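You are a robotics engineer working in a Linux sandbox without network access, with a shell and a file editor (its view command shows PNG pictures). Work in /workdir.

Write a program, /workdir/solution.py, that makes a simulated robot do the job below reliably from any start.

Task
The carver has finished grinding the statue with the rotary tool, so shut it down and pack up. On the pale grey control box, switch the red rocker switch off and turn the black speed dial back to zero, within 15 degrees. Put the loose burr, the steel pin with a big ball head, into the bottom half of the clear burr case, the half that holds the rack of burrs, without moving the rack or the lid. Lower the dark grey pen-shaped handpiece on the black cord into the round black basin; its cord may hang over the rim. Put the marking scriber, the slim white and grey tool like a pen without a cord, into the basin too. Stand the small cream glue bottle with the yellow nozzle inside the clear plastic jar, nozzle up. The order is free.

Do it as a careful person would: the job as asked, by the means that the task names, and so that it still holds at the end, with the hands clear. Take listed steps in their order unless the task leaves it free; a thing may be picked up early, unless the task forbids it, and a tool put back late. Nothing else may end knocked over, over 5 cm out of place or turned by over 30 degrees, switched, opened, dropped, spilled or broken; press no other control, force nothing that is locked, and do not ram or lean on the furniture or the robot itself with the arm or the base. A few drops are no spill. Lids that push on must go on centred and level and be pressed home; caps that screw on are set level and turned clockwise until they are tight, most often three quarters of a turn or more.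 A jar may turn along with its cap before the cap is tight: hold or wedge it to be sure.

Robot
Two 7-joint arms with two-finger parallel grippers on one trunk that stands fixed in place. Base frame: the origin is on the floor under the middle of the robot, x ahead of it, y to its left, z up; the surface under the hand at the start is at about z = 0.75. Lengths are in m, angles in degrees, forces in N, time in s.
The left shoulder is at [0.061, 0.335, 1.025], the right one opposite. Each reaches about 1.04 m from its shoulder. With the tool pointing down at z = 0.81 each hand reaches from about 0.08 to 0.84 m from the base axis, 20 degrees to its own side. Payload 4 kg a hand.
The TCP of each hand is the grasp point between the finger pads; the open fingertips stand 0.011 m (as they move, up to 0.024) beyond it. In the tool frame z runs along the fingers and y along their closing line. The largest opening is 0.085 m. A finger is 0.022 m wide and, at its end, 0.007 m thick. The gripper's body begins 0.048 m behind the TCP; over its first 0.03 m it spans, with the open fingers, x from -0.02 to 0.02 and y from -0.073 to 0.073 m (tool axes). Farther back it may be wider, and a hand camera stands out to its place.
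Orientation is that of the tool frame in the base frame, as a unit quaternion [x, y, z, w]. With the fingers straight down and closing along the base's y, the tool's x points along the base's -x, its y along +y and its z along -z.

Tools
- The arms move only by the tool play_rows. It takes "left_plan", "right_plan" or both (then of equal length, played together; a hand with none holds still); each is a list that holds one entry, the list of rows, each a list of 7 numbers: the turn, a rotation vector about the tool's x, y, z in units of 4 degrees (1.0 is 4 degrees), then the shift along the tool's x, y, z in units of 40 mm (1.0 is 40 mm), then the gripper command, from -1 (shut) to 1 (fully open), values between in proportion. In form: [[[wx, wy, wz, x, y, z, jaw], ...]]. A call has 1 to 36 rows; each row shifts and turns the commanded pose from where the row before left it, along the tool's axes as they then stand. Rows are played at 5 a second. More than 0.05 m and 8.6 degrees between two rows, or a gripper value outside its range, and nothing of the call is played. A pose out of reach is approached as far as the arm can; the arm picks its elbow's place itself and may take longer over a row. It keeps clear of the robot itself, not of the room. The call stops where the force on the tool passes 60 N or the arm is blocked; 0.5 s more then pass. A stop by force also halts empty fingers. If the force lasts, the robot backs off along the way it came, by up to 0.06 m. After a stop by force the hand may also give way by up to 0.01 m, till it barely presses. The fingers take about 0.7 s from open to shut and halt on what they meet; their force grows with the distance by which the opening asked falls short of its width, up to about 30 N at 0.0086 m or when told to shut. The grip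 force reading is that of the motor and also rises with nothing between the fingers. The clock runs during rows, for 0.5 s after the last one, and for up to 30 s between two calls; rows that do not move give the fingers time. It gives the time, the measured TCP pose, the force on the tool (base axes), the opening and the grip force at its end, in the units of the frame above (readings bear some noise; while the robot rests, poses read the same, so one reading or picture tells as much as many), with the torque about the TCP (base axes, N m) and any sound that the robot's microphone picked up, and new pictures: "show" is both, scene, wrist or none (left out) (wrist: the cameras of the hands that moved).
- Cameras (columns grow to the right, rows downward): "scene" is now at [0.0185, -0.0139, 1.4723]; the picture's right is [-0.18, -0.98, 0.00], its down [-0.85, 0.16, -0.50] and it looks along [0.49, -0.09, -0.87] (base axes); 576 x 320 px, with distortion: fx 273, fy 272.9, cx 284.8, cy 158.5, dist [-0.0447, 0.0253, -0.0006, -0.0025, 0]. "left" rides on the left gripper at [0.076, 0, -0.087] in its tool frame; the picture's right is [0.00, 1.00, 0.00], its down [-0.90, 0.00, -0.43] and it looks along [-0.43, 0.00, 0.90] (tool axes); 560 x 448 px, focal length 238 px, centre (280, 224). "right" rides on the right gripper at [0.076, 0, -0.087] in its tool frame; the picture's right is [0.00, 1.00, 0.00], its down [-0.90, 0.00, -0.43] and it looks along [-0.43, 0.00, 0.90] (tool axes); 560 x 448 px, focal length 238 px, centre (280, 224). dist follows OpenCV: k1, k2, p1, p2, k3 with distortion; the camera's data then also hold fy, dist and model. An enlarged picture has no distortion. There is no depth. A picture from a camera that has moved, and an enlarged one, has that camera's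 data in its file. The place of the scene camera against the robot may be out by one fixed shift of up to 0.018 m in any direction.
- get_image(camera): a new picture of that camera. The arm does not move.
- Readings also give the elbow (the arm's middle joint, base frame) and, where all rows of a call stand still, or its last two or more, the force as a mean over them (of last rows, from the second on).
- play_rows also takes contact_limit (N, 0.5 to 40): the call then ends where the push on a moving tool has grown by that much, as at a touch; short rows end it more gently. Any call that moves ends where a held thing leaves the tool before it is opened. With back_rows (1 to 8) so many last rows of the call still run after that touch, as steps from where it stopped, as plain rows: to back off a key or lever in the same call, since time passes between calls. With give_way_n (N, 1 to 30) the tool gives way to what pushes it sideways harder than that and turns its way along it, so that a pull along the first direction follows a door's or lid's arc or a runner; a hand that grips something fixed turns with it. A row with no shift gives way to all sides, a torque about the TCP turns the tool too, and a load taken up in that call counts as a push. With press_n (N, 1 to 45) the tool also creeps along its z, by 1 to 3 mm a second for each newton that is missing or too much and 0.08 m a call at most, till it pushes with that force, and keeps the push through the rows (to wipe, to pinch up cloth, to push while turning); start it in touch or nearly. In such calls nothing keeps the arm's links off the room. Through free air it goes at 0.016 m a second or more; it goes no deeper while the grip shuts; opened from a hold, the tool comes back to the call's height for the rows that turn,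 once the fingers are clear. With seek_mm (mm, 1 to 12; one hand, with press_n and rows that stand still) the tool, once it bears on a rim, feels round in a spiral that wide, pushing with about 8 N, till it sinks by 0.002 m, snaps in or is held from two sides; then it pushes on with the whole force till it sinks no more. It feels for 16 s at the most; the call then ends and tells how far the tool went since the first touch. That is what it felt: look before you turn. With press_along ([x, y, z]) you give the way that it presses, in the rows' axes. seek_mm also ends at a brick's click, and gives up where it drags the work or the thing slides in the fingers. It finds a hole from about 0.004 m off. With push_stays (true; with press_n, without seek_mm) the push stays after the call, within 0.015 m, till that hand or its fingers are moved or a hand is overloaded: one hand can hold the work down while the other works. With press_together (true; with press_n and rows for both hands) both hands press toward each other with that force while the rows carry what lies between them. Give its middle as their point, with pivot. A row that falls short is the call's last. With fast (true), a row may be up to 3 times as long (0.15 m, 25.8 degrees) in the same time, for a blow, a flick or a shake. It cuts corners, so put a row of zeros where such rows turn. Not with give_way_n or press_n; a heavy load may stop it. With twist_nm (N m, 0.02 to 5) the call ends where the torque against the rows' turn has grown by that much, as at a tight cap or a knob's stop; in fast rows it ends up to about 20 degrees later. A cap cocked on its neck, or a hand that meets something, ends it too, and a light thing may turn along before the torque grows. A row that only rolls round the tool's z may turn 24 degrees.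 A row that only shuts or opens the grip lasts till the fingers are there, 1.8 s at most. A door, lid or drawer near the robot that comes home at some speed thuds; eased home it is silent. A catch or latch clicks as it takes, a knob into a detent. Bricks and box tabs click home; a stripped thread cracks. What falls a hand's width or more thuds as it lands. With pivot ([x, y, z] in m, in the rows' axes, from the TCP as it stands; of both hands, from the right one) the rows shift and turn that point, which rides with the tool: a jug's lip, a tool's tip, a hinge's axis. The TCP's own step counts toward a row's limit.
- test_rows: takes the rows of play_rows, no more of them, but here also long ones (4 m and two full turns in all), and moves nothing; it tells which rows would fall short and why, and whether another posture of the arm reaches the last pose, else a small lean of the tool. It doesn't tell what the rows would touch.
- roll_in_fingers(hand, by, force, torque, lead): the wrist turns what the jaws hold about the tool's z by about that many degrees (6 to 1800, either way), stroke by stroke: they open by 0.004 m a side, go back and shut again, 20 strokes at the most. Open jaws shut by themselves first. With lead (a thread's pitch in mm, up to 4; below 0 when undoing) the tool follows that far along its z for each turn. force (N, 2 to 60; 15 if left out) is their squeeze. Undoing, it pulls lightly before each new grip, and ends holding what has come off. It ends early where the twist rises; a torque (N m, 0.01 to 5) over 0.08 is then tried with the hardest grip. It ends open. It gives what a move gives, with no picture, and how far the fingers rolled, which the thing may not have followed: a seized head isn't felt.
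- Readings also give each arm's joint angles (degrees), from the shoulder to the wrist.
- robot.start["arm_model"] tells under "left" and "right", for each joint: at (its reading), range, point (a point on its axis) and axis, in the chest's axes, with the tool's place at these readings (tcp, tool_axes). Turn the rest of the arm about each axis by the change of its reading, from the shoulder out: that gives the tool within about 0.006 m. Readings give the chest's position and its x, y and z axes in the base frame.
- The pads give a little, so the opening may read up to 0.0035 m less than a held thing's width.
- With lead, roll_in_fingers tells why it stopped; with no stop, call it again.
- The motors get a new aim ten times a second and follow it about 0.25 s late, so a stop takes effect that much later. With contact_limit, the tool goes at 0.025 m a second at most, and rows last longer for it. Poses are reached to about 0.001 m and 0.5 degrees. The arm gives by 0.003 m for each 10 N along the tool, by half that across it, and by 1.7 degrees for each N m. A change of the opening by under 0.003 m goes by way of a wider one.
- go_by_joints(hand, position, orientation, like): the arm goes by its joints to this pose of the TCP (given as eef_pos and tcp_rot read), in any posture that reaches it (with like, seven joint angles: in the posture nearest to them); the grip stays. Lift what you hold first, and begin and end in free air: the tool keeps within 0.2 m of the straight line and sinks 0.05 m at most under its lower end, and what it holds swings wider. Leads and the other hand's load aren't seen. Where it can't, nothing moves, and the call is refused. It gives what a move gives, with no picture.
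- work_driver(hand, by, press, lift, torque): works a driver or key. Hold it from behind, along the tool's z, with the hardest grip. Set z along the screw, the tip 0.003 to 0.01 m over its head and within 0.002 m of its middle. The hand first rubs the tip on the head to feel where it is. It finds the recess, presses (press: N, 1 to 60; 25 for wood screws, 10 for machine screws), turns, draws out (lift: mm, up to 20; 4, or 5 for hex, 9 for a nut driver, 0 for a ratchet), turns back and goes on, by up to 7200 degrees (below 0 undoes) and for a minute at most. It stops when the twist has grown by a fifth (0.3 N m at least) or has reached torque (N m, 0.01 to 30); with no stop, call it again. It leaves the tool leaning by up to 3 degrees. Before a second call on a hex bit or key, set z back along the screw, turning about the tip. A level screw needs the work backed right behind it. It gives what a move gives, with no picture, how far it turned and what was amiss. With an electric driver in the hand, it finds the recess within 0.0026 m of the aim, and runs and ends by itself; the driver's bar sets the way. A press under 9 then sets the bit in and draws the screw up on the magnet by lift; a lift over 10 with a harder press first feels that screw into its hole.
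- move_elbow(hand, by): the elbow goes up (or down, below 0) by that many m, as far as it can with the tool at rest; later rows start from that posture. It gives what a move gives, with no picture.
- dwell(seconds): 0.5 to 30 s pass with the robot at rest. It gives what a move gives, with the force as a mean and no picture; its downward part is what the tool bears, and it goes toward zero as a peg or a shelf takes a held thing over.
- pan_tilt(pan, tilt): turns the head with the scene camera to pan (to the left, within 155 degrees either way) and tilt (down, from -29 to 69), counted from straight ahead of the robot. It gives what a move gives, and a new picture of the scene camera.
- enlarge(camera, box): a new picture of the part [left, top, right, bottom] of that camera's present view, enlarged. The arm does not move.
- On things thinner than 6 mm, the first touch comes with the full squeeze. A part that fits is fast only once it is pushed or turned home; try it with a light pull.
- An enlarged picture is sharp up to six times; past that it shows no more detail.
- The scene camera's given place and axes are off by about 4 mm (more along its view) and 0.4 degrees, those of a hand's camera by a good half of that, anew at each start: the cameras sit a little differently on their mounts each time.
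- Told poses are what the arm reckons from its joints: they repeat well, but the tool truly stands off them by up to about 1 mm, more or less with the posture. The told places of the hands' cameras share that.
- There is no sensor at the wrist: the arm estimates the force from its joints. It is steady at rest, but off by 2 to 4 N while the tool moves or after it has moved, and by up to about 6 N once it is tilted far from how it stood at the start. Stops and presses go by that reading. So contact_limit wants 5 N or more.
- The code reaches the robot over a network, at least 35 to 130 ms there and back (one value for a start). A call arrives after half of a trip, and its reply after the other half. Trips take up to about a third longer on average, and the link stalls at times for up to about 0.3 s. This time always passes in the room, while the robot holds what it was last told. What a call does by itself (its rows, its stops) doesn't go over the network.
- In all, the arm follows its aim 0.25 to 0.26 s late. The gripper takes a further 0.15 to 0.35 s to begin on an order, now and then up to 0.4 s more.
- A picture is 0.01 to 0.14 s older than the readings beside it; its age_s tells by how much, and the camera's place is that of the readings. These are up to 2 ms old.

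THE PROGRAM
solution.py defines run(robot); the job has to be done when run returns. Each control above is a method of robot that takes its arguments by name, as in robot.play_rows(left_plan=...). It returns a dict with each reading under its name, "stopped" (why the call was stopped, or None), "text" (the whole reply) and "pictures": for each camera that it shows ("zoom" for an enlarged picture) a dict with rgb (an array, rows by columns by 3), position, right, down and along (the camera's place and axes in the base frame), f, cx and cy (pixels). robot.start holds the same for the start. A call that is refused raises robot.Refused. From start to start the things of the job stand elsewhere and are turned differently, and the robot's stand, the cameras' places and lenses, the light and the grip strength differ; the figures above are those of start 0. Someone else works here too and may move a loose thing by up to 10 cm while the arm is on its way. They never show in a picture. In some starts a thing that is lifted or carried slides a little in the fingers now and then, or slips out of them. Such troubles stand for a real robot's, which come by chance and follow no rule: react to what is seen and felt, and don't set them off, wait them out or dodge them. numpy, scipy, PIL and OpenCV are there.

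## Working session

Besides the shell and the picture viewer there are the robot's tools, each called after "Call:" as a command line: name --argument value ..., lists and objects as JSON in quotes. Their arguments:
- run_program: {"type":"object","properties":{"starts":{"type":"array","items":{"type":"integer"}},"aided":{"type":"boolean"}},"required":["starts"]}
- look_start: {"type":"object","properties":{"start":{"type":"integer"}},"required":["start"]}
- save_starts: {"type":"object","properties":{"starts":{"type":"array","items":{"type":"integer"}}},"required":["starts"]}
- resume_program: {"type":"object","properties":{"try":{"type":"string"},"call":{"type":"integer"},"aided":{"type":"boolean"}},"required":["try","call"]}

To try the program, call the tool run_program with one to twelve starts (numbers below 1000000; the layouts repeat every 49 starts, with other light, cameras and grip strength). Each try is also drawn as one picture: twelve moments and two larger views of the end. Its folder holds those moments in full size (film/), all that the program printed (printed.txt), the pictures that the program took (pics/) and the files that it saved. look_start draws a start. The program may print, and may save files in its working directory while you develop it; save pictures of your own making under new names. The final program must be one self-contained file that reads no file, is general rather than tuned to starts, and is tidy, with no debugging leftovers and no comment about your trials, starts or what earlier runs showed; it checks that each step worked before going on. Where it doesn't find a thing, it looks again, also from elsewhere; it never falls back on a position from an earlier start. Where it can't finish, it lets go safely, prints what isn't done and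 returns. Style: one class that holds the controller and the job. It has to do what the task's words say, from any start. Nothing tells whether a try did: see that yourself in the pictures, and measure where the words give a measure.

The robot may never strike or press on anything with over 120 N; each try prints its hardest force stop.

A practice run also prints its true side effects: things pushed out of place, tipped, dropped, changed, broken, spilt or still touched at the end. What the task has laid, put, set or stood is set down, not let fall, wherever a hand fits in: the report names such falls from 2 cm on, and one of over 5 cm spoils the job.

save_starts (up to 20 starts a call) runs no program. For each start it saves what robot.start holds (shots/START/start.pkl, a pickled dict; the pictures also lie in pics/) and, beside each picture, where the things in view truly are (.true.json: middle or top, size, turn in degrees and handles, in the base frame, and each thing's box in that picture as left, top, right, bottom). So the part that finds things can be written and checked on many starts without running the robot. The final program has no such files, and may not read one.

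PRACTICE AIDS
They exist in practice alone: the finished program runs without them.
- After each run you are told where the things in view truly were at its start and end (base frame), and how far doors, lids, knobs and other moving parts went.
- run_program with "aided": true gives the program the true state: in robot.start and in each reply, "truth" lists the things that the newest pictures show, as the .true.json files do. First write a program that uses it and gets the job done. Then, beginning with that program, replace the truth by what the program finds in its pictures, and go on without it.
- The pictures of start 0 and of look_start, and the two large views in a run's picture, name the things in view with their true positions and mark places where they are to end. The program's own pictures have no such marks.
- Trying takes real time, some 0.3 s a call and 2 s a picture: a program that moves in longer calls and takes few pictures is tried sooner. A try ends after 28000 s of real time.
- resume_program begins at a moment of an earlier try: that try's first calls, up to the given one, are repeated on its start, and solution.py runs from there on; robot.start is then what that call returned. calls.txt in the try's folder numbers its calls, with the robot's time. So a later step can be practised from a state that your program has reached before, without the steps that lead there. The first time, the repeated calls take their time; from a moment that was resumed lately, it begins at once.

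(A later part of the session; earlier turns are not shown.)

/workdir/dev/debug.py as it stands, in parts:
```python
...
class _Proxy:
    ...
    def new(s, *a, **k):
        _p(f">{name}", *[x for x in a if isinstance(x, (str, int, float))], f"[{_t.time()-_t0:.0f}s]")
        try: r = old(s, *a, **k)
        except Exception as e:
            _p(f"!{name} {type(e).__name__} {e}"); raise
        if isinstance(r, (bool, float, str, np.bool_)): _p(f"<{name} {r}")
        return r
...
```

Call:
run_program --starts '[1018,997,1001,1025,982,1020,1002,1009,989,1019,1013,980]'

```text
start 1018: the program ran to its end; ended at 78 s after 35 calls; force stops 0; side effects: none; picture: runs/022_start1018/film.png
truly, at the start (base frame, m): power switch middle [0.739, -0.266, 0.842], turned to 14.0 degrees (shut -14.0, open 14.0); speed dial middle [0.799, -0.3, 0.853], turned to 150.0 degrees (shut 0.0, open 270.0); round burr middle [0.386, -0.34, 0.753], turned -90.0 degrees; burr case top [0.29, -0.234, 0.754], turned 110.0 degrees; rotary handpiece middle [0.676, 0.281, 0.763], turned 126.0 degrees; black rubber basin top [0.34, 0.04, 0.754], turned -90.0 degrees; marking scriber middle [0.506, 0.263, 0.759], turned 98.0 degrees; glue bottle middle [0.295, 0.219, 0.799], turned 179.0 degrees; plastic jar top [0.4, 0.32, 0.753], turned -90.0 degrees; plastic jar middle [0.4, 0.32, 0.797], turned -90.0 degrees; black rubber basin middle [0.34, 0.04, 0.786], turned -90.0 degrees; drum burr middle [0.315, -0.278, 0.781], turned 110.0 degrees; drum burr middle [0.295, -0.223, 0.781], turned 110.0 degrees; flame burr middle [0.287, -0.201, 0.781], turned 110.0 degrees; ball burr middle [0.284, -0.19, 0.779], turned 110.0 degrees; drum burr middle [0.287,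 -0.195, 0.776], turned 110.0 degrees
truly, at the end (base frame, m): power switch middle [0.739, -0.266, 0.842], turned to 14.0 degrees (shut -14.0, open 14.0); speed dial middle [0.799, -0.3, 0.853], turned to 150.0 degrees (shut 0.0, open 270.0); round burr middle [0.267, -0.245, 0.757], turned 18.0 degrees; burr case top [0.29, -0.234, 0.754], turned 110.0 degrees; rotary handpiece middle [0.676, 0.281, 0.763], turned 126.0 degrees; black rubber basin top [0.34, 0.04, 0.754], turned -90.0 degrees; marking scriber middle [0.506, 0.263, 0.759], turned 98.0 degrees; glue bottle middle [0.295, 0.219, 0.799], turned 179.0 degrees; plastic jar top [0.4, 0.32, 0.753], turned -90.0 degrees; plastic jar middle [0.4, 0.32, 0.797], turned -90.0 degrees; whetstone soaking trough middle [0.56, -0.625, 0.777], turned 0.0 degrees; large whetstone middle [0.58, -0.53, 0.764], turned -10.0 degrees; drum burr middle [0.315, -0.278, 0.781], turned 110.0 degrees; ball burr middle [0.314, -0.272, 0.778], turned 110.0 degrees; cone burr middle [0.309, -0.261, 0.781], turned 110.0 degrees; needle burr middle [0.312, -0.267, 0.778], turned 110.0 degrees
truly, parts that move: power switch turns from -14 (shut) to 14 (open) degrees: 14 at the start, 14 to 14 on the way, 14 at the end; speed dial turns from 0 (shut) to 270 (open) degrees: 150 at the start, 150 to 150 on the way, 150 at the end; collet ring turns from 0 (shut) to 60 (open) degrees: -0 at the start, -0 to -0 on the way, -0 at the end; burr rack turns from 0 (shut) to 75 (open) degrees: 72.1 at the start, 72.1 to 72.1 on the way, 72.1 at the end; burr case lid turns from 0 (shut) to 180 (open) degrees: 180 at the start, 180 to 180 on the way, 180 at the end
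burr True

start 997: the program ran to its end; ended at 90 s after 35 calls; force stops 0; side effects: none; picture: runs/022_start997/film.png
truly, at the start (base frame, m): power switch middle [0.739, -0.316, 0.842], turned to 14.0 degrees (shut -14.0, open 14.0); speed dial middle [0.799, -0.35, 0.853], turned to 150.0 degrees (shut 0.0, open 270.0); round burr middle [0.386, -0.39, 0.753], turned -90.0 degrees; burr case top [0.261, -0.223, 0.754], turned 99.0 degrees; rotary handpiece middle [0.676, 0.231, 0.763], turned 126.0 degrees; black rubber basin top [0.34, -0.01, 0.754], turned -90.0 degrees; marking scriber middle [0.506, 0.213, 0.759], turned 98.0 degrees; glue bottle middle [0.197, 0.198, 0.799], turned 174.0 degrees; plastic jar top [0.4, 0.27, 0.753], turned -90.0 degrees; plastic jar middle [0.4, 0.27, 0.797], turned -90.0 degrees; black rubber basin middle [0.34, -0.01, 0.786], turned -90.0 degrees; handpiece cord middle [0.609, -0.129, 0.753]; handpiece rest middle [0.56, -0.35, 0.765], turned -90.0 degrees; burr case lid middle [0.337, -0.211, 0.753], turned to 180.0 degrees (shut 0.0, open 180.0); direction switch middle [0.736, -0.368, 0.845], slid to 0.0 (shut 0.0, open 0.016); flame burr middle [0.264, -0.19, 0.781], turned 99.0 degrees
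truly, at the end (base frame, m): power switch middle [0.739, -0.316, 0.842], turned to 14.0 degrees (shut -14.0, open 14.0); speed dial middle [0.799, -0.35, 0.853], turned to 150.0 degrees (shut 0.0, open 270.0); round burr middle [0.24, -0.235, 0.757], turned 2.0 degrees; burr case top [0.261, -0.223, 0.754], turned 99.0 degrees; rotary handpiece middle [0.676, 0.231, 0.763], turned 126.0 degrees; black rubber basin top [0.34, -0.01, 0.754], turned -90.0 degrees; marking scriber middle [0.506, 0.213, 0.759], turned 98.0 degrees; glue bottle middle [0.197, 0.198, 0.799], turned 174.0 degrees; plastic jar top [0.4, 0.27, 0.753], turned -90.0 degrees; plastic jar middle [0.4, 0.27, 0.797], turned -90.0 degrees; large whetstone middle [0.58, -0.58, 0.764], turned -10.0 degrees; whetstone soaking trough middle [0.56, -0.675, 0.777], turned 0.0 degrees; drum burr middle [0.277, -0.27, 0.781], turned 99.0 degrees; ball burr middle [0.277, -0.265, 0.778], turned 99.0 degrees; handpiece rest middle [0.56, -0.35, 0.765], turned -90.0 degrees; cone burr middle [0.275, -0.253, 0.781], turned 99.0 degrees
truly, parts that move: power switch turns from -14 (shut) to 14 (open) degrees: 14 at the start, 14 to 14 on the way, 14 at the end; speed dial turns from 0 (shut) to 270 (open) degrees: 150 at the start, 150 to 150 on the way, 150 at the end; burr case lid turns from 0 (shut) to 180 (open) degrees: 180 at the start, 180 to 180 on the way, 180 at the end; direction switch slides from 0 (shut) to 16 (open) mm: 0 at the start, 0 to 0 on the way, 0 at the end; collet ring turns from 0 (shut) to 60 (open) degrees: -0 at the start, -0 to -0 on the way, -0 at the end; burr rack turns from 0 (shut) to 75 (open) degrees: 72.1 at the start, 72.1 to 72.1 on the way, 72.1 at the end
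burr True

start 1001: the program ran to its end; ended at 74 s after 34 calls; force stops 0; side effects: none; picture: runs/022_start1001/film.png
truly, at the start (base frame, m): speed dial middle [0.799, -0.3, 0.853], turned to 150.0 degrees (shut 0.0, open 270.0); round burr middle [0.386, -0.34, 0.753], turned -90.0 degrees; burr case top [0.268, -0.214, 0.754], turned 108.0 degrees; rotary handpiece middle [0.676, 0.281, 0.763], turned 126.0 degrees; black rubber basin top [0.34, 0.04, 0.754], turned -90.0 degrees; marking scriber middle [0.506, 0.263, 0.759], turned 98.0 degrees; glue bottle middle [0.311, 0.423, 0.799], turned 125.0 degrees; plastic jar top [0.4, 0.32, 0.753], turned -90.0 degrees; plastic jar middle [0.4, 0.32, 0.797], turned -90.0 degrees; whetstone soaking trough middle [0.56, -0.625, 0.777], turned 0.0 degrees; collet ring middle [0.676, 0.281, 0.763], turned to -0.0 degrees (shut 0.0, open 60.0); large whetstone middle [0.58, -0.53, 0.764], turned -10.0 degrees; black rubber basin middle [0.34, 0.04, 0.786], turned -90.0 degrees; drum burr middle [0.291, -0.259, 0.781], turned 108.0 degrees; rough prop block middle [0.689, 0.486, 0.772], turned -149.0 degrees
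truly, at the end (base frame, m): speed dial middle [0.799, -0.3, 0.853], turned to 150.0 degrees (shut 0.0, open 270.0); round burr middle [0.246, -0.237, 0.757], turned 17.0 degrees; burr case top [0.268, -0.214, 0.754], turned 108.0 degrees; rotary handpiece middle [0.676, 0.281, 0.763], turned 126.0 degrees; black rubber basin top [0.34, 0.04, 0.754], turned -90.0 degrees; marking scriber middle [0.506, 0.263, 0.759], turned 98.0 degrees; glue bottle middle [0.311, 0.423, 0.799], turned 125.0 degrees; plastic jar top [0.4, 0.32, 0.753], turned -90.0 degrees; plastic jar middle [0.4, 0.32, 0.797], turned -90.0 degrees; whetstone soaking trough middle [0.56, -0.625, 0.777], turned 0.0 degrees; large whetstone middle [0.58, -0.53, 0.764], turned -10.0 degrees; drum burr middle [0.291, -0.259, 0.781], turned 108.0 degrees; ball burr middle [0.291, -0.253, 0.778], turned 108.0 degrees; cone burr middle [0.286, -0.242, 0.781], turned 108.0 degrees; needle burr middle [0.289, -0.247, 0.778], turned 108.0 degrees; flame burr middle [0.285, -0.236, 0.777], turned 108.0 degrees
truly, parts that move: speed dial turns from 0 (shut) to 270 (open) degrees: 150 at the start, 150 to 150 on the way, 150 at the end; collet ring turns from 0 (shut) to 60 (open) degrees: -0 at the start, -0 to -0 on the way, -0 at the end; burr rack turns from 0 (shut) to 75 (open) degrees: 72.1 at the start, 72.1 to 72.1 on the way, 72.1 at the end; burr case lid turns from 0 (shut) to 180 (open) degrees: 180 at the start, 180 to 180 on the way, 180 at the end
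burr True

start 1025: the program ran to its end; ended at 87 s after 35 calls; force stops 0; side effects: none; picture: runs/022_start1025/film.png
truly, at the start (base frame, m): power switch middle [0.739, -0.266, 0.842], turned to 14.0 degrees (shut -14.0, open 14.0); speed dial middle [0.799, -0.3, 0.853], turned to 150.0 degrees (shut 0.0, open 270.0); round burr middle [0.386, -0.34, 0.753], turned -90.0 degrees; burr case top [0.241, -0.194, 0.754], turned 108.0 degrees; rotary handpiece middle [0.676, 0.281, 0.763], turned 126.0 degrees; black rubber basin top [0.34, 0.04, 0.754], turned -90.0 degrees; marking scriber middle [0.506, 0.263, 0.759], turned 98.0 degrees; glue bottle middle [0.308, 0.335, 0.799], turned -135.0 degrees; plastic jar top [0.4, 0.32, 0.753], turned -90.0 degrees; plastic jar middle [0.4, 0.32, 0.797], turned -90.0 degrees; black rubber basin middle [0.34, 0.04, 0.786], turned -90.0 degrees; collet ring middle [0.676, 0.281, 0.763], turned to -0.0 degrees (shut 0.0, open 60.0); whetstone soaking trough middle [0.56, -0.625, 0.777], turned 0.0 degrees; large whetstone middle [0.58, -0.53, 0.764], turned -10.0 degrees; handpiece cord middle [0.609, -0.079, 0.753]; drum burr middle [0.264, -0.239, 0.781], turned 108.0 degrees
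truly, at the end (base frame, m): power switch middle [0.739, -0.266, 0.842], turned to 14.0 degrees (shut -14.0, open 14.0); speed dial middle [0.799, -0.3, 0.853], turned to 150.0 degrees (shut 0.0, open 270.0); round burr middle [0.217, -0.212, 0.757], turned -161.0 degrees; burr case top [0.241, -0.194, 0.754], turned 108.0 degrees; rotary handpiece middle [0.676, 0.281, 0.763], turned 126.0 degrees; black rubber basin top [0.34, 0.04, 0.754], turned -90.0 degrees; marking scriber middle [0.506, 0.263, 0.759], turned 98.0 degrees; glue bottle middle [0.308, 0.335, 0.799], turned -135.0 degrees; plastic jar top [0.4, 0.32, 0.753], turned -90.0 degrees; plastic jar middle [0.4, 0.32, 0.797], turned -90.0 degrees; whetstone soaking trough middle [0.56, -0.625, 0.777], turned 0.0 degrees; large whetstone middle [0.58, -0.53, 0.764], turned -10.0 degrees; drum burr middle [0.264, -0.239, 0.781], turned 108.0 degrees; rough prop block middle [0.689, 0.486, 0.772], turned -149.0 degrees; ball burr middle [0.263, -0.233, 0.778], turned 108.0 degrees; rough prop block middle [0.659, 0.649, 0.772], turned -143.0 degrees
truly, parts that move: power switch turns from -14 (shut) to 14 (open) degrees: 14 at the start, 14 to 14 on the way, 14 at the end; speed dial turns from 0 (shut) to 270 (open) degrees: 150 at the start, 150 to 150 on the way, 150 at the end; collet ring turns from 0 (shut) to 60 (open) degrees: -0 at the start, -0 to -0 on the way, -0 at the end; burr case lid turns from 0 (shut) to 180 (open) degrees: 180 at the start, 180 to 180 on the way, 180 at the end
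burr True

start 982: the program ran to its end; ended at 88 s after 34 calls; force stops 0; side effects: none; picture: runs/022_start982/film.png
truly, at the start (base frame, m): power switch middle [0.739, -0.316, 0.842], turned to 14.0 degrees (shut -14.0, open 14.0); speed dial middle [0.799, -0.35, 0.853], turned to 150.0 degrees (shut 0.0, open 270.0); round burr middle [0.386, -0.39, 0.753], turned -90.0 degrees; burr case top [0.345, -0.241, 0.754], turned 84.0 degrees; rotary handpiece middle [0.676, 0.231, 0.763], turned 126.0 degrees; black rubber basin top [0.34, -0.01, 0.754], turned -90.0 degrees; marking scriber middle [0.506, 0.213, 0.759], turned 98.0 degrees; glue bottle middle [0.381, 0.354, 0.799], turned -121.0 degrees; plastic jar top [0.4, 0.27, 0.753], turned -90.0 degrees; plastic jar middle [0.4, 0.27, 0.797], turned -90.0 degrees; black rubber basin middle [0.34, -0.01, 0.786], turned -90.0 degrees; collet ring middle [0.676, 0.231, 0.763], turned to -0.0 degrees (shut 0.0, open 60.0); handpiece cord middle [0.609, -0.129, 0.753]; needle burr middle [0.361, -0.193, 0.781], turned 79.0 degrees; flame burr middle [0.359, -0.21, 0.781], turned 80.0 degrees
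truly, at the end (base frame, m): power switch middle [0.739, -0.316, 0.842], turned to 14.0 degrees (shut -14.0, open 14.0); speed dial middle [0.799, -0.35, 0.853], turned to 150.0 degrees (shut 0.0, open 270.0); round burr middle [0.314, -0.252, 0.757], turned -10.0 degrees; burr case top [0.345, -0.241, 0.754], turned 84.0 degrees; rotary handpiece middle [0.676, 0.231, 0.763], turned 126.0 degrees; black rubber basin top [0.34, -0.01, 0.754], turned -90.0 degrees; marking scriber middle [0.506, 0.213, 0.759], turned 98.0 degrees; glue bottle middle [0.381, 0.354, 0.799], turned -121.0 degrees; plastic jar top [0.4, 0.27, 0.753], turned -90.0 degrees; plastic jar middle [0.4, 0.27, 0.797], turned -90.0 degrees; large whetstone middle [0.58, -0.58, 0.764], turned -10.0 degrees; whetstone soaking trough middle [0.56, -0.675, 0.777], turned 0.0 degrees; drum burr middle [0.35, -0.291, 0.781], turned 82.0 degrees; ball burr middle [0.351, -0.285, 0.779], turned 82.0 degrees; cone burr middle [0.352, -0.273, 0.781], turned 84.0 degrees; needle burr middle [0.352, -0.28, 0.779], turned 85.0 degrees
truly, parts that move: power switch turns from -14 (shut) to 14 (open) degrees: 14 at the start, 14 to 14 on the way, 14 at the end; speed dial turns from 0 (shut) to 270 (open) degrees: 150 at the start, 150 to 150 on the way, 150 at the end; collet ring turns from 0 (shut) to 60 (open) degrees: -0 at the start, -0 to -0 on the way, -0 at the end; burr rack turns from 0 (shut) to 75 (open) degrees: 75 at the start, 75 to 75 on the way, 75 at the end; burr case lid turns from 0 (shut) to 180 (open) degrees: 175.8 at the start, 175.8 to 175.8 on the way, 175.8 at the end
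burr True

start 1020: the program ran to its end; ended at 87 s after 35 calls; force stops 0; side effects: none; picture: runs/022_start1020/film.png
truly, at the start (base frame, m): power switch middle [0.839, -0.266, 0.842], turned to 14.0 degrees (shut -14.0, open 14.0); speed dial middle [0.899, -0.3, 0.853], turned to 150.0 degrees (shut 0.0, open 270.0); round burr middle [0.486, -0.34, 0.753], turned -90.0 degrees; burr case top [0.332, -0.216, 0.754], turned 77.0 degrees; rotary handpiece middle [0.776, 0.281, 0.763], turned 126.0 degrees; black rubber basin top [0.44, 0.04, 0.754], turned -90.0 degrees; marking scriber middle [0.606, 0.263, 0.759], turned 98.0 degrees; glue bottle middle [0.32, 0.34, 0.799], turned -82.0 degrees; plastic jar top [0.5, 0.32, 0.753], turned -90.0 degrees; ball burr middle [0.35, -0.175, 0.779], turned 77.0 degrees; drum burr middle [0.342, -0.209, 0.781], turned 77.0 degrees; drum burr middle [0.337, -0.238, 0.777], turned 77.0 degrees; cone burr middle [0.333, -0.249, 0.781], turned 77.0 degrees; drum burr middle [0.33, -0.266, 0.781], turned 77.0 degrees; ball burr middle [0.332, -0.26, 0.778], turned 77.0 degrees; burr rack middle [0.346, -0.219, 0.765], turned to 72.1 degrees (shut 0.0, open 75.0)
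truly, at the end (base frame, m): power switch middle [0.839, -0.266, 0.842], turned to 14.0 degrees (shut -14.0, open 14.0); speed dial middle [0.899, -0.3, 0.853], turned to 150.0 degrees (shut 0.0, open 270.0); round burr middle [0.315, -0.209, 0.757], turned 167.0 degrees; burr case top [0.332, -0.216, 0.754], turned 78.0 degrees; rotary handpiece middle [0.776, 0.281, 0.763], turned 126.0 degrees; black rubber basin top [0.44, 0.04, 0.754], turned -90.0 degrees; marking scriber middle [0.606, 0.263, 0.759], turned 98.0 degrees; glue bottle middle [0.32, 0.34, 0.799], turned -82.0 degrees; plastic jar top [0.5, 0.32, 0.753], turned -90.0 degrees; plastic jar middle [0.5, 0.32, 0.797], turned -90.0 degrees; drum burr middle [0.33, -0.266, 0.781], turned 78.0 degrees; ball burr middle [0.332, -0.26, 0.778], turned 78.0 degrees; cone burr middle [0.333, -0.249, 0.781], turned 78.0 degrees; needle burr middle [0.333, -0.255, 0.778], turned 77.0 degrees; whetstone soaking trough middle [0.66, -0.625, 0.777], turned 0.0 degrees; flame burr middle [0.336, -0.244, 0.777], turned 78.0 degrees
truly, parts that move: power switch turns from -14 (shut) to 14 (open) degrees: 14 at the start, 14 to 14 on the way, 14 at the end; speed dial turns from 0 (shut) to 270 (open) degrees: 150 at the start, 150 to 150 on the way, 150 at the end; burr rack turns from 0 (shut) to 75 (open) degrees: 72.1 at the start, 72.1 to 72.1 on the way, 72.1 at the end; burr case lid turns from 0 (shut) to 180 (open) degrees: 180 at the start, 180 to 180 on the way, 180 at the end
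burr True

start 1002: the program ran to its end; ended at 85 s after 39 calls; force stops 0; side effects: none; picture: runs/022_start1002/film.png
truly, at the start (base frame, m): power switch middle [0.739, -0.216, 0.842], turned to 14.0 degrees (shut -14.0, open 14.0); speed dial middle [0.799, -0.25, 0.853], turned to 150.0 degrees (shut 0.0, open 270.0); round burr middle [0.386, -0.29, 0.753], turned -90.0 degrees; burr case top [0.251, -0.134, 0.754], turned 172.0 degrees; rotary handpiece middle [0.677, 0.331, 0.763], turned 126.0 degrees; black rubber basin top [0.34, 0.09, 0.754], turned -90.0 degrees; marking scriber middle [0.506, 0.313, 0.759], turned 98.0 degrees; glue bottle middle [0.202, 0.247, 0.799], turned -66.0 degrees; plastic jar top [0.4, 0.37, 0.753], turned -90.0 degrees; plastic jar middle [0.4, 0.37, 0.797], turned -90.0 degrees; black rubber basin middle [0.34, 0.09, 0.786], turned -90.0 degrees; collet ring middle [0.676, 0.331, 0.763], turned to -0.0 degrees (shut 0.0, open 60.0); whetstone soaking trough middle [0.56, -0.575, 0.777], turned 0.0 degrees; large whetstone middle [0.58, -0.48, 0.764], turned -10.0 degrees
truly, at the end (base frame, m): power switch middle [0.739, -0.216, 0.842], turned to 14.0 degrees (shut -14.0, open 14.0); speed dial middle [0.799, -0.25, 0.853], turned to 150.0 degrees (shut 0.0, open 270.0); round burr middle [0.247, -0.133, 0.757], turned 72.0 degrees; burr case top [0.251, -0.134, 0.754], turned 172.0 degrees; rotary handpiece middle [0.677, 0.331, 0.763], turned 126.0 degrees; black rubber basin top [0.34, 0.09, 0.754], turned -90.0 degrees; marking scriber middle [0.506, 0.313, 0.759], turned 98.0 degrees; glue bottle middle [0.202, 0.247, 0.799], turned -66.0 degrees; plastic jar middle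 [0.4, 0.37, 0.797], turned -90.0 degrees; whetstone soaking trough middle [0.56, -0.575, 0.777], turned 0.0 degrees; large whetstone middle [0.58, -0.48, 0.764], turned -10.0 degrees; rough prop block middle [0.689, 0.536, 0.772], turned -149.0 degrees
truly, parts that move: power switch turns from -14 (shut) to 14 (open) degrees: 14 at the start, 14 to 14 on the way, 14 at the end; speed dial turns from 0 (shut) to 270 (open) degrees: 150 at the start, 150 to 150 on the way, 150 at the end; collet ring turns from 0 (shut) to 60 (open) degrees: -0 at the start, -0 to -0 on the way, -0 at the end; burr rack turns from 0 (shut) to 75 (open) degrees: 72.1 at the start, 72.1 to 72.1 on the way, 72.1 at the end
burr True

start 1009: the program ran to its end; ended at 83 s after 38 calls; force stops 0; side effects: none; picture: runs/022_start1009/film.png
truly, at the start (base frame, m): power switch middle [0.739, -0.266, 0.842], turned to 14.0 degrees (shut -14.0, open 14.0); speed dial middle [0.799, -0.3, 0.853], turned to 150.0 degrees (shut 0.0, open 270.0); round burr middle [0.386, -0.34, 0.753], turned -90.0 degrees; burr case top [0.268, -0.29, 0.754], turned 162.0 degrees; rotary handpiece middle [0.676, 0.281, 0.763], turned 126.0 degrees; black rubber basin top [0.34, 0.04, 0.754], turned -90.0 degrees; marking scriber middle [0.506, 0.263, 0.759], turned 98.0 degrees; glue bottle middle [0.26, 0.465, 0.799], turned 43.0 degrees; plastic jar top [0.4, 0.32, 0.753], turned -90.0 degrees; whetstone soaking trough middle [0.56, -0.625, 0.777], turned 0.0 degrees; large whetstone middle [0.58, -0.53, 0.764], turned -10.0 degrees; plastic jar middle [0.4, 0.32, 0.797], turned -90.0 degrees; black rubber basin middle [0.34, 0.04, 0.786], turned -90.0 degrees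; drum burr middle [0.317, -0.297, 0.781], turned 162.0 degrees; collet ring middle [0.676, 0.281, 0.763], turned to -0.0 degrees (shut 0.0, open 60.0); ball burr middle [0.312, -0.294, 0.778], turned 162.0 degrees
truly, at the end (base frame, m): power switch middle [0.739, -0.266, 0.842], turned to 14.0 degrees (shut -14.0, open 14.0); speed dial middle [0.799, -0.3, 0.853], turned to 150.0 degrees (shut 0.0, open 270.0); round burr middle [0.252, -0.314, 0.757], turned 53.0 degrees; burr case top [0.268, -0.29, 0.754], turned 162.0 degrees; rotary handpiece middle [0.676, 0.281, 0.763], turned 126.0 degrees; black rubber basin top [0.34, 0.04, 0.754], turned -90.0 degrees; marking scriber middle [0.506, 0.263, 0.759], turned 98.0 degrees; glue bottle middle [0.26, 0.465, 0.799], turned 43.0 degrees; plastic jar top [0.4, 0.32, 0.753], turned -90.0 degrees; plastic jar middle [0.4, 0.32, 0.797], turned -90.0 degrees; whetstone soaking trough middle [0.56, -0.625, 0.777], turned 0.0 degrees; large whetstone middle [0.58, -0.53, 0.764], turned -10.0 degrees; drum burr middle [0.317, -0.297, 0.781], turned 162.0 degrees; ball burr middle [0.312, -0.294, 0.778], turned 162.0 degrees; cone burr middle [0.301, -0.292, 0.781], turned 162.0 degrees; needle burr middle [0.306, -0.292, 0.778], turned 162.0 degrees
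truly, parts that move: power switch turns from -14 (shut) to 14 (open) degrees: 14 at the start, 14 to 14 on the way, 14 at the end; speed dial turns from 0 (shut) to 270 (open) degrees: 150 at the start, 150 to 150 on the way, 150 at the end; collet ring turns from 0 (shut) to 60 (open) degrees: -0 at the start, -0 to -0 on the way, -0 at the end; burr rack turns from 0 (shut) to 75 (open) degrees: 72.1 at the start, 72.1 to 72.1 on the way, 72.1 at the end; burr case lid turns from 0 (shut) to 180 (open) degrees: 180 at the start, 180 to 180 on the way, 180 at the end
burr True

start 989: the program ran to its end; ended at 75 s after 34 calls; force stops 0; side effects: none; picture: runs/022_start989/film.png
truly, at the start (base frame, m): power switch middle [0.789, -0.266, 0.842], turned to 14.0 degrees (shut -14.0, open 14.0); speed dial middle [0.849, -0.3, 0.853], turned to 150.0 degrees (shut 0.0, open 270.0); round burr middle [0.436, -0.34, 0.753], turned -90.0 degrees; burr case top [0.304, -0.189, 0.754], turned 129.0 degrees; rotary handpiece middle [0.726, 0.281, 0.763], turned 126.0 degrees; black rubber basin top [0.39, 0.04, 0.754], turned -90.0 degrees; marking scriber middle [0.556, 0.263, 0.759], turned 98.0 degrees; glue bottle middle [0.383, 0.236, 0.799], turned 78.0 degrees; plastic jar top [0.45, 0.32, 0.753], turned -90.0 degrees; plastic jar middle [0.45, 0.32, 0.797], turned -90.0 degrees; black rubber basin middle [0.39, 0.04, 0.786], turned -90.0 degrees; collet ring middle [0.726, 0.281, 0.763], turned to -0.0 degrees (shut 0.0, open 60.0); whetstone soaking trough middle [0.61, -0.625, 0.777], turned 0.0 degrees
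truly, at the end (base frame, m): power switch middle [0.789, -0.266, 0.842], turned to 14.0 degrees (shut -14.0, open 14.0); speed dial middle [0.849, -0.3, 0.853], turned to 150.0 degrees (shut 0.0, open 270.0); round burr middle [0.319, -0.2, 0.757], turned -149.0 degrees; burr case top [0.304, -0.189, 0.754], turned 129.0 degrees; rotary handpiece middle [0.726, 0.281, 0.763], turned 126.0 degrees; black rubber basin top [0.39, 0.04, 0.754], turned -90.0 degrees; marking scriber middle [0.556, 0.263, 0.759], turned 98.0 degrees; glue bottle middle [0.383, 0.236, 0.799], turned 78.0 degrees; plastic jar top [0.45, 0.32, 0.753], turned -90.0 degrees; plastic jar middle [0.45, 0.32, 0.797], turned -90.0 degrees; whetstone soaking trough middle [0.61, -0.625, 0.777], turned 0.0 degrees; large whetstone middle [0.63, -0.53, 0.764], turned -10.0 degrees; drum burr middle [0.342, -0.222, 0.781], turned 129.0 degrees; ball burr middle [0.339, -0.217, 0.778], turned 129.0 degrees
truly, parts that move: power switch turns from -14 (shut) to 14 (open) degrees: 14 at the start, 14 to 14 on the way, 14 at the end; speed dial turns from 0 (shut) to 270 (open) degrees: 150 at the start, 150 to 150 on the way, 150 at the end; collet ring turns from 0 (shut) to 60 (open) degrees: -0 at the start, -0 to -0 on the way, -0 at the end; burr rack turns from 0 (shut) to 75 (open) degrees: 72.1 at the start, 72.1 to 72.1 on the way, 72.1 at the end
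burr True

start 1019: the program ran to its end; ended at 73 s after 34 calls; force stops 0; side effects: none; picture: runs/022_start1019/film.png
truly, at the start (base frame, m): power switch middle [0.739, -0.266, 0.842], turned to 14.0 degrees (shut -14.0, open 14.0); speed dial middle [0.799, -0.3, 0.853], turned to 150.0 degrees (shut 0.0, open 270.0); round burr middle [0.386, -0.34, 0.753], turned -90.0 degrees; burr case top [0.318, -0.252, 0.754], turned 105.0 degrees; rotary handpiece middle [0.676, 0.281, 0.763], turned 126.0 degrees; black rubber basin top [0.34, 0.04, 0.754], turned -90.0 degrees; marking scriber middle [0.506, 0.263, 0.759], turned 98.0 degrees; glue bottle middle [0.304, 0.351, 0.799], turned 95.0 degrees; plastic jar top [0.4, 0.32, 0.753], turned -90.0 degrees; plastic jar middle [0.4, 0.32, 0.797], turned -90.0 degrees; whetstone soaking trough middle [0.56, -0.625, 0.777], turned 0.0 degrees; drum burr middle [0.339, -0.298, 0.781], turned 105.0 degrees; large whetstone middle [0.58, -0.53, 0.764], turned -10.0 degrees; black rubber basin middle [0.34, 0.04, 0.786], turned -90.0 degrees; drum burr middle [0.324, -0.242, 0.781], turned 105.0 degrees; burr rack middle [0.332, -0.248, 0.765], turned to 72.1 degrees (shut 0.0, open 75.0)
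truly, at the end (base frame, m): power switch middle [0.739, -0.266, 0.842], turned to 14.0 degrees (shut -14.0, open 14.0); speed dial middle [0.799, -0.3, 0.853], turned to 150.0 degrees (shut 0.0, open 270.0); round burr middle [0.287, -0.252, 0.757], turned 0.0 degrees; burr case top [0.318, -0.252, 0.754], turned 105.0 degrees; rotary handpiece middle [0.676, 0.281, 0.763], turned 126.0 degrees; black rubber basin top [0.34, 0.04, 0.754], turned -90.0 degrees; marking scriber middle [0.506, 0.263, 0.759], turned 98.0 degrees; glue bottle middle [0.304, 0.351, 0.799], turned 95.0 degrees; plastic jar top [0.4, 0.32, 0.753], turned -90.0 degrees; plastic jar middle [0.4, 0.32, 0.797], turned -90.0 degrees; whetstone soaking trough middle [0.56, -0.625, 0.777], turned 0.0 degrees; large whetstone middle [0.58, -0.53, 0.764], turned -10.0 degrees; drum burr middle [0.339, -0.298, 0.781], turned 105.0 degrees; ball burr middle [0.339, -0.292, 0.778], turned 105.0 degrees; cone burr middle [0.335, -0.281, 0.781], turned 105.0 degrees; needle burr middle [0.337, -0.286, 0.778], turned 105.0 degrees
truly, parts that move: power switch turns from -14 (shut) to 14 (open) degrees: 14 at the start, 14 to 14 on the way, 14 at the end; speed dial turns from 0 (shut) to 270 (open) degrees: 150 at the start, 150 to 150 on the way, 150 at the end; burr rack turns from 0 (shut) to 75 (open) degrees: 72.1 at the start, 72.1 to 72.1 on the way, 72.1 at the end; collet ring turns from 0 (shut) to 60 (open) degrees: -0 at the start, -0 to -0 on the way, -0 at the end
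burr True

start 1013: the program ran to its end; ended at 78 s after 35 calls; force stops 0; side effects: none; picture: runs/022_start1013/film.png
truly, at the start (base frame, m): power switch middle [0.739, -0.216, 0.842], turned to 14.0 degrees (shut -14.0, open 14.0); speed dial middle [0.799, -0.25, 0.853], turned to 150.0 degrees (shut 0.0, open 270.0); round burr middle [0.386, -0.29, 0.753], turned -90.0 degrees; burr case top [0.362, -0.12, 0.754], turned 122.0 degrees; rotary handpiece middle [0.677, 0.331, 0.763], turned 126.0 degrees; black rubber basin top [0.34, 0.09, 0.754], turned -90.0 degrees; marking scriber middle [0.506, 0.313, 0.759], turned 98.0 degrees; glue bottle middle [0.269, 0.414, 0.799], turned 14.0 degrees; plastic jar top [0.4, 0.37, 0.753], turned -90.0 degrees; whetstone soaking trough middle [0.56, -0.575, 0.777], turned 0.0 degrees; plastic jar middle [0.4, 0.37, 0.797], turned -90.0 degrees; large whetstone middle [0.58, -0.48, 0.764], turned -10.0 degrees; black rubber basin middle [0.34, 0.09, 0.786], turned -90.0 degrees
truly, at the end (base frame, m): power switch middle [0.739, -0.216, 0.842], turned to 14.0 degrees (shut -14.0, open 14.0); speed dial middle [0.799, -0.25, 0.853], turned to 150.0 degrees (shut 0.0, open 270.0); round burr middle [0.336, -0.129, 0.757], turned -152.0 degrees; burr case top [0.362, -0.12, 0.754], turned 122.0 degrees; rotary handpiece middle [0.677, 0.331, 0.763], turned 126.0 degrees; black rubber basin top [0.34, 0.09, 0.754], turned -90.0 degrees; marking scriber middle [0.506, 0.313, 0.759], turned 98.0 degrees; glue bottle middle [0.269, 0.414, 0.799], turned 14.0 degrees; plastic jar top [0.4, 0.37, 0.753], turned -90.0 degrees; plastic jar middle [0.4, 0.37, 0.797], turned -90.0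 degrees; whetstone soaking trough middle [0.56, -0.575, 0.777], turned 0.0 degrees; large whetstone middle [0.58, -0.48, 0.764], turned -10.0 degrees; rough prop block middle [0.689, 0.536, 0.772], turned -149.0 degrees
truly, parts that move: power switch turns from -14 (shut) to 14 (open) degrees: 14 at the start, 14 to 14 on the way, 14 at the end; speed dial turns from 0 (shut) to 270 (open) degrees: 150 at the start, 150 to 150 on the way, 150 at the end; collet ring turns from 0 (shut) to 60 (open) degrees: -0 at the start, -0 to -0 on the way, -0 at the end
burr True

start 980: the program ran to its end; ended at 75 s after 35 calls; force stops 0; side effects: none; picture: runs/022_start980/film.png
truly, at the start (base frame, m): power switch middle [0.739, -0.316, 0.842], turned to 14.0 degrees (shut -14.0, open 14.0); speed dial middle [0.799, -0.35, 0.853], turned to 150.0 degrees (shut 0.0, open 270.0); round burr middle [0.386, -0.39, 0.753], turned -90.0 degrees; burr case top [0.3, -0.291, 0.754], turned -4.0 degrees; rotary handpiece middle [0.676, 0.231, 0.763], turned 126.0 degrees; black rubber basin top [0.34, -0.01, 0.754], turned -90.0 degrees; marking scriber middle [0.506, 0.213, 0.759], turned 98.0 degrees; glue bottle middle [0.233, 0.228, 0.799], turned -176.0 degrees; plastic jar top [0.4, 0.27, 0.753], turned -90.0 degrees; ball burr middle [0.343, -0.303, 0.779], turned -4.0 degrees; needle burr middle [0.349, -0.303, 0.781], turned -4.0 degrees; flame burr middle [0.331, -0.302, 0.781], turned -4.0 degrees; drum burr middle [0.337, -0.304, 0.776], turned -4.0 degrees; drum burr middle [0.308, -0.3, 0.781], turned -4.0 degrees; ball burr middle [0.314, -0.302, 0.776], turned -4.0 degrees; handpiece rest middle [0.56, -0.35, 0.765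], turned -90.0 degrees
truly, at the end (base frame, m): power switch middle [0.739, -0.316, 0.842], turned to 14.0 degrees (shut -14.0, open 14.0); speed dial middle [0.799, -0.35, 0.853], turned to 150.0 degrees (shut 0.0, open 270.0); round burr middle [0.298, -0.26, 0.761], turned 95.0 degrees; burr case top [0.3, -0.291, 0.754], turned -4.0 degrees; rotary handpiece middle [0.676, 0.231, 0.763], turned 126.0 degrees; black rubber basin top [0.34, -0.01, 0.754], turned -90.0 degrees; marking scriber middle [0.506, 0.213, 0.759], turned 98.0 degrees; glue bottle middle [0.233, 0.228, 0.799], turned -176.0 degrees; plastic jar top [0.4, 0.27, 0.753], turned -90.0 degrees; plastic jar middle [0.4, 0.27, 0.797], turned -90.0 degrees; burr case lid middle [0.295, -0.368, 0.753], turned to 180.0 degrees (shut 0.0, open 180.0); large whetstone middle [0.58, -0.58, 0.764], turned -10.0 degrees; whetstone soaking trough middle [0.56, -0.675, 0.777], turned 0.0 degrees; ball burr middle [0.343, -0.303, 0.779], turned -4.0 degrees; flame burr middle [0.331, -0.302, 0.781], turned -4.0 degrees; needle burr middle [0.349, -0.303, 0.781], turned -4.0 degrees
truly, parts that move: power switch turns from -14 (shut) to 14 (open) degrees: 14 at the start, 14 to 14 on the way, 14 at the end; speed dial turns from 0 (shut) to 270 (open) degrees: 150 at the start, 150 to 150 on the way, 150 at the end; burr case lid turns from 0 (shut) to 180 (open) degrees: 180 at the start, 180 to 180 on the way, 180 at the end; burr rack turns from 0 (shut) to 75 (open) degrees: 72.1 at the start, 72.1 to 72.1 on the way, 72.1 at the end
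burr True
```

```bash
cd /workdir && grep -n ">set_down" -A32 runs/022_start980/log.txt | cut -c1-200; python - <<'E'
from PIL import Image
import glob
ims=[]
for s in (980,1019,982):
    fs=sorted(glob.glob(f'runs/022_start{s}/pics/*_zoom.png')); ims.append(Image.open(fs[-1]).convert('RGB').resize((560,448)))
im=Image.new('RGB',(1680,448))
for i,a in enumerate(ims): im.paste(a,(i*560,0))
im.save('view/a.png')
E
```

```text
44:>set_down right [114s]
45->skim_into_case right [114s]
46-  #26 t=59.1 r8 [0.4415, -0.2559, 0.7967] y176 l25 F[0.1, 1.1, 1.1] w0.0029 g21.8 q[13, 43, -22, 107, 43, 57, -67] 
47->is_still_there right case [120s]
48-  #27 get_image {'camera': 'right'} 
49-  CLOSE 0.63
50-<is_still_there True
51-  #28 t=61.6 r8 [0.299, -0.2564, 0.7971] y176 l25 F[0.3, 2.0, -0.1] w0.0029 g21.7 q[22, 36, -23, 129, 43, 47, -86] 
52-  #29 t=62.6 r2 [0.301, -0.2569, 0.7937] y176 l25 F[0.0, 0.3, 0.6] w0.0029 g22.1 q[22, 36, -23, 129, 44, 46, -86] 
53-<skim_into_case 0.0008379167612306885
54-  #30 t=64.2 r2 [0.301, -0.2569, 0.7938] y176 l25 F[-0.2, 0.0, 0.8] w0.0061 g0.0 q[22, 36, -23, 129, 44, 46, -86] 
55-  #31 t=66.3 r8 [0.3032, -0.2228, 0.8663] y176 l25 F[-0.3, -0.4, 0.3] w0.0061 g0.1 q[20, 28, -30, 122, 32, 60, -77] 
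56->is_stowed burr [136s]
57->look_down_on right case [136s]
58-  #32 t=69.8 r14 [0.2769, -0.2989, 0.9305] y-120 l10 F[-0.1, 1.4, 1.2] w0.0602 g0.1 q[-14, 1, -36, 132, 13, 52, 30] 
59-  #33 get_image {'camera': 'right'} 
60-  #34 enlarge {'camera': 'right', 'box': [164, 63, 411, 261]} 
61-  SPOT case #34 [0.93 0.61 0.62 0.57 0.70 0.93 z0.82] at [0.2999, -0.2927, 0.75] h-5 cal [-0.4, -0.4, 0.0]
62-  LITTER 0.89
63-  SPOT burr #34 [z0.78 z0.65 z0.64 z0.61 z0.60 z0.59] NONE cal [-0.4, -0.4, 0.0]
64-<is_stowed True
65-  #35 t=74.8 r12 [0.3611, -0.5596, 1.0697] y-180 l0 F[-0.6, 0.3, 0.2] w0.0602 g0.1 q[-46, 10, -11, 91, 2, 80, 35] 
```

View /workdir/view/a.png

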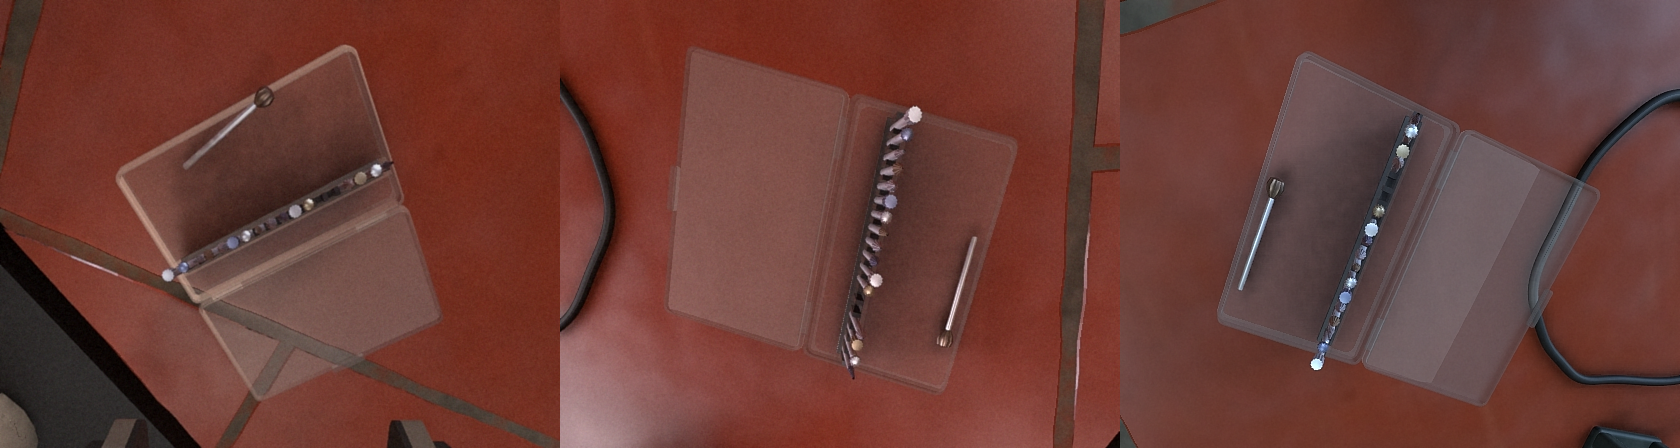

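```bash
cd /workdir && cat > solution.py <<'E'
import numpy as np
from scipy.spatial.transform import Rotation
def run(robot):
    def show(tag):
        r = robot.get_image(camera='right')
        print(tag, r['right_eef_pos'], r['right_grip_width'], [(t['centre'], t['yaw'], t['tilt'], t['foot_top_z']) for t in r.get('truth') or [] if t['name'] == 'round burr'])
        robot.enlarge(camera='right', box=[200, 190, 360, 318])
    show('held')
    jaw = 2 * 0.007 / 0.085 - 1
    robot.play_rows(right_plan=[[[0, 0, 0, 0, 0, 0, jaw]] * 2]); show('open')
    for k in range(2):
        robot.play_rows(right_plan=[[[0, 0, 0, 0, 0, -0.28, jaw]]]); show('back')
E
```

```text
(no output)
```

Call:
resume_program --try "022_start980" --call 29 --aided true

```text
start 980: the program crashed; ended at 63 s after 1 calls; force stops 0; side effects: burr round is still touched; picture: runs/023_start980/film.png
truly, at the start (base frame, m): power switch middle [0.739, -0.316, 0.842], turned to 14.0 degrees (shut -14.0, open 14.0); speed dial middle [0.799, -0.35, 0.853], turned to 150.0 degrees (shut 0.0, open 270.0); round burr middle [0.386, -0.39, 0.753], turned -90.0 degrees; burr case top [0.3, -0.291, 0.754], turned -4.0 degrees; rotary handpiece middle [0.676, 0.231, 0.763], turned 126.0 degrees; black rubber basin top [0.34, -0.01, 0.754], turned -90.0 degrees; marking scriber middle [0.506, 0.213, 0.759], turned 98.0 degrees; glue bottle middle [0.233, 0.228, 0.799], turned -176.0 degrees; plastic jar top [0.4, 0.27, 0.753], turned -90.0 degrees; ball burr middle [0.343, -0.303, 0.779], turned -4.0 degrees; needle burr middle [0.349, -0.303, 0.781], turned -4.0 degrees; flame burr middle [0.331, -0.302, 0.781], turned -4.0 degrees; drum burr middle [0.337,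 -0.304, 0.776], turned -4.0 degrees; drum burr middle [0.308, -0.3, 0.781], turned -4.0 degrees; ball burr middle [0.314, -0.302, 0.776], turned -4.0 degrees; handpiece rest middle [0.56, -0.35, 0.765], turned -90.0 degrees
truly, at the end (base frame, m): power switch middle [0.739, -0.316, 0.842], turned to 14.0 degrees (shut -14.0, open 14.0); speed dial middle [0.799, -0.35, 0.853], turned to 150.0 degrees (shut 0.0, open 270.0); round burr middle [0.303, -0.266, 0.775], turned -95.0 degrees; burr case top [0.3, -0.291, 0.754], turned -4.0 degrees; rotary handpiece middle [0.676, 0.231, 0.763], turned 126.0 degrees; black rubber basin top [0.34, -0.01, 0.754], turned -90.0 degrees; marking scriber middle [0.506, 0.213, 0.759], turned 98.0 degrees; glue bottle middle [0.233, 0.228, 0.799], turned -176.0 degrees; plastic jar top [0.4, 0.27, 0.753], turned -90.0 degrees; drum burr middle [0.308, -0.3, 0.781], turned -4.0 degrees; cone burr middle [0.296, -0.301, 0.777], turned -4.0 degrees; flame burr middle [0.302, -0.301, 0.777], turned -4.0 degrees; needle burr middle [0.291, -0.299, 0.781], turned -4.0 degrees; ball burr middle [0.285, -0.3, 0.776], turned -4.0 degrees; ball burr middle [0.314, -0.302, 0.776], turned -4.0 degrees; drum burr middle [0.279, -0.3, 0.777], turned -4.0 degrees
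truly, parts that move: power switch turns from -14 (shut) to 14 (open) degrees: 14 at the start, 14 to 14 on the way, 14 at the end; speed dial turns from 0 (shut) to 270 (open) degrees: 150 at the start, 150 to 150 on the way, 150 at the end; burr case lid turns from 0 (shut) to 180 (open) degrees: 180 at the start, 180 to 180 on the way, 180 at the end
Traceback (most recent call last):
  File "solution.py", line 8, in run
    show('held')
    ~~~~^^^^^^^^
  File "solution.py", line 6, in show
    print(tag, r['right_eef_pos'], r['right_grip_width'], [(t['centre'], t['yaw'], t['tilt'], t['foot_top_z']) for t in r.get('truth') or [] if t['name'] == 'round burr'])
               ~^^^^^^^^^^^^^^^^^
KeyError: 'right_eef_pos'
```

```bash
cd /workdir && sed -i "s/print(tag, r\['right_eef_pos'\], r\['right_grip_width'\], /print(tag, /" solution.py && cat solution.py | sed -n 6p
```

```text
        print(tag, [(t['centre'], t['yaw'], t['tilt'], t['foot_top_z']) for t in r.get('truth') or [] if t['name'] == 'round burr'])
```

Call:
resume_program --try "022_start980" --call 29 --aided true

```text
start 980: the program ran to its end; ended at 67 s after 11 calls; force stops 0; side effects: none; picture: runs/024_start980/film.png
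truly, at the start (base frame, m): power switch middle [0.739, -0.316, 0.842], turned to 14.0 degrees (shut -14.0, open 14.0); speed dial middle [0.799, -0.35, 0.853], turned to 150.0 degrees (shut 0.0, open 270.0); round burr middle [0.386, -0.39, 0.753], turned -90.0 degrees; burr case top [0.3, -0.291, 0.754], turned -4.0 degrees; rotary handpiece middle [0.676, 0.231, 0.763], turned 126.0 degrees; black rubber basin top [0.34, -0.01, 0.754], turned -90.0 degrees; marking scriber middle [0.506, 0.213, 0.759], turned 98.0 degrees; glue bottle middle [0.233, 0.228, 0.799], turned -176.0 degrees; plastic jar top [0.4, 0.27, 0.753], turned -90.0 degrees; ball burr middle [0.343, -0.303, 0.779], turned -4.0 degrees; needle burr middle [0.349, -0.303, 0.781], turned -4.0 degrees; flame burr middle [0.331, -0.302, 0.781], turned -4.0 degrees; drum burr middle [0.337, -0.304, 0.776], turned -4.0 degrees; drum burr middle [0.308, -0.3, 0.781], turned -4.0 degrees; ball burr middle [0.314, -0.302, 0.776], turned -4.0 degrees; handpiece rest middle [0.56, -0.35, 0.765], turned -90.0 degrees
truly, at the end (base frame, m): power switch middle [0.739, -0.316, 0.842], turned to 14.0 degrees (shut -14.0, open 14.0); speed dial middle [0.799, -0.35, 0.853], turned to 150.0 degrees (shut 0.0, open 270.0); round burr middle [0.299, -0.26, 0.762], turned 101.0 degrees; burr case top [0.3, -0.291, 0.754], turned -4.0 degrees; rotary handpiece middle [0.676, 0.231, 0.763], turned 126.0 degrees; black rubber basin top [0.34, -0.01, 0.754], turned -90.0 degrees; marking scriber middle [0.506, 0.213, 0.759], turned 98.0 degrees; glue bottle middle [0.233, 0.228, 0.799], turned -176.0 degrees; plastic jar top [0.4, 0.27, 0.753], turned -90.0 degrees; drum burr middle [0.308, -0.3, 0.781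], turned -4.0 degrees; cone burr middle [0.296, -0.301, 0.777], turned -4.0 degrees; flame burr middle [0.302, -0.301, 0.777], turned -4.0 degrees; needle burr middle [0.291, -0.299, 0.781], turned -4.0 degrees; ball burr middle [0.285, -0.3, 0.776], turned -4.0 degrees; ball burr middle [0.314, -0.302, 0.776], turned -4.0 degrees; drum burr middle [0.279, -0.3, 0.777], turned -4.0 degrees
truly, parts that move: power switch turns from -14 (shut) to 14 (open) degrees: 14 at the start, 14 to 14 on the way, 14 at the end; speed dial turns from 0 (shut) to 270 (open) degrees: 150 at the start, 150 to 150 on the way, 150 at the end
held [([0.303, -0.266, 0.775], -95.0, 88, [0.768, 0.781])]
open [([0.299, -0.26, 0.762], 101.0, 80, [0.752, 0.772])]
back [([0.299, -0.26, 0.762], 101.0, 80, [0.752, 0.772])]
back [([0.299, -0.26, 0.762], 101.0, 80, [0.752, 0.772])]
```

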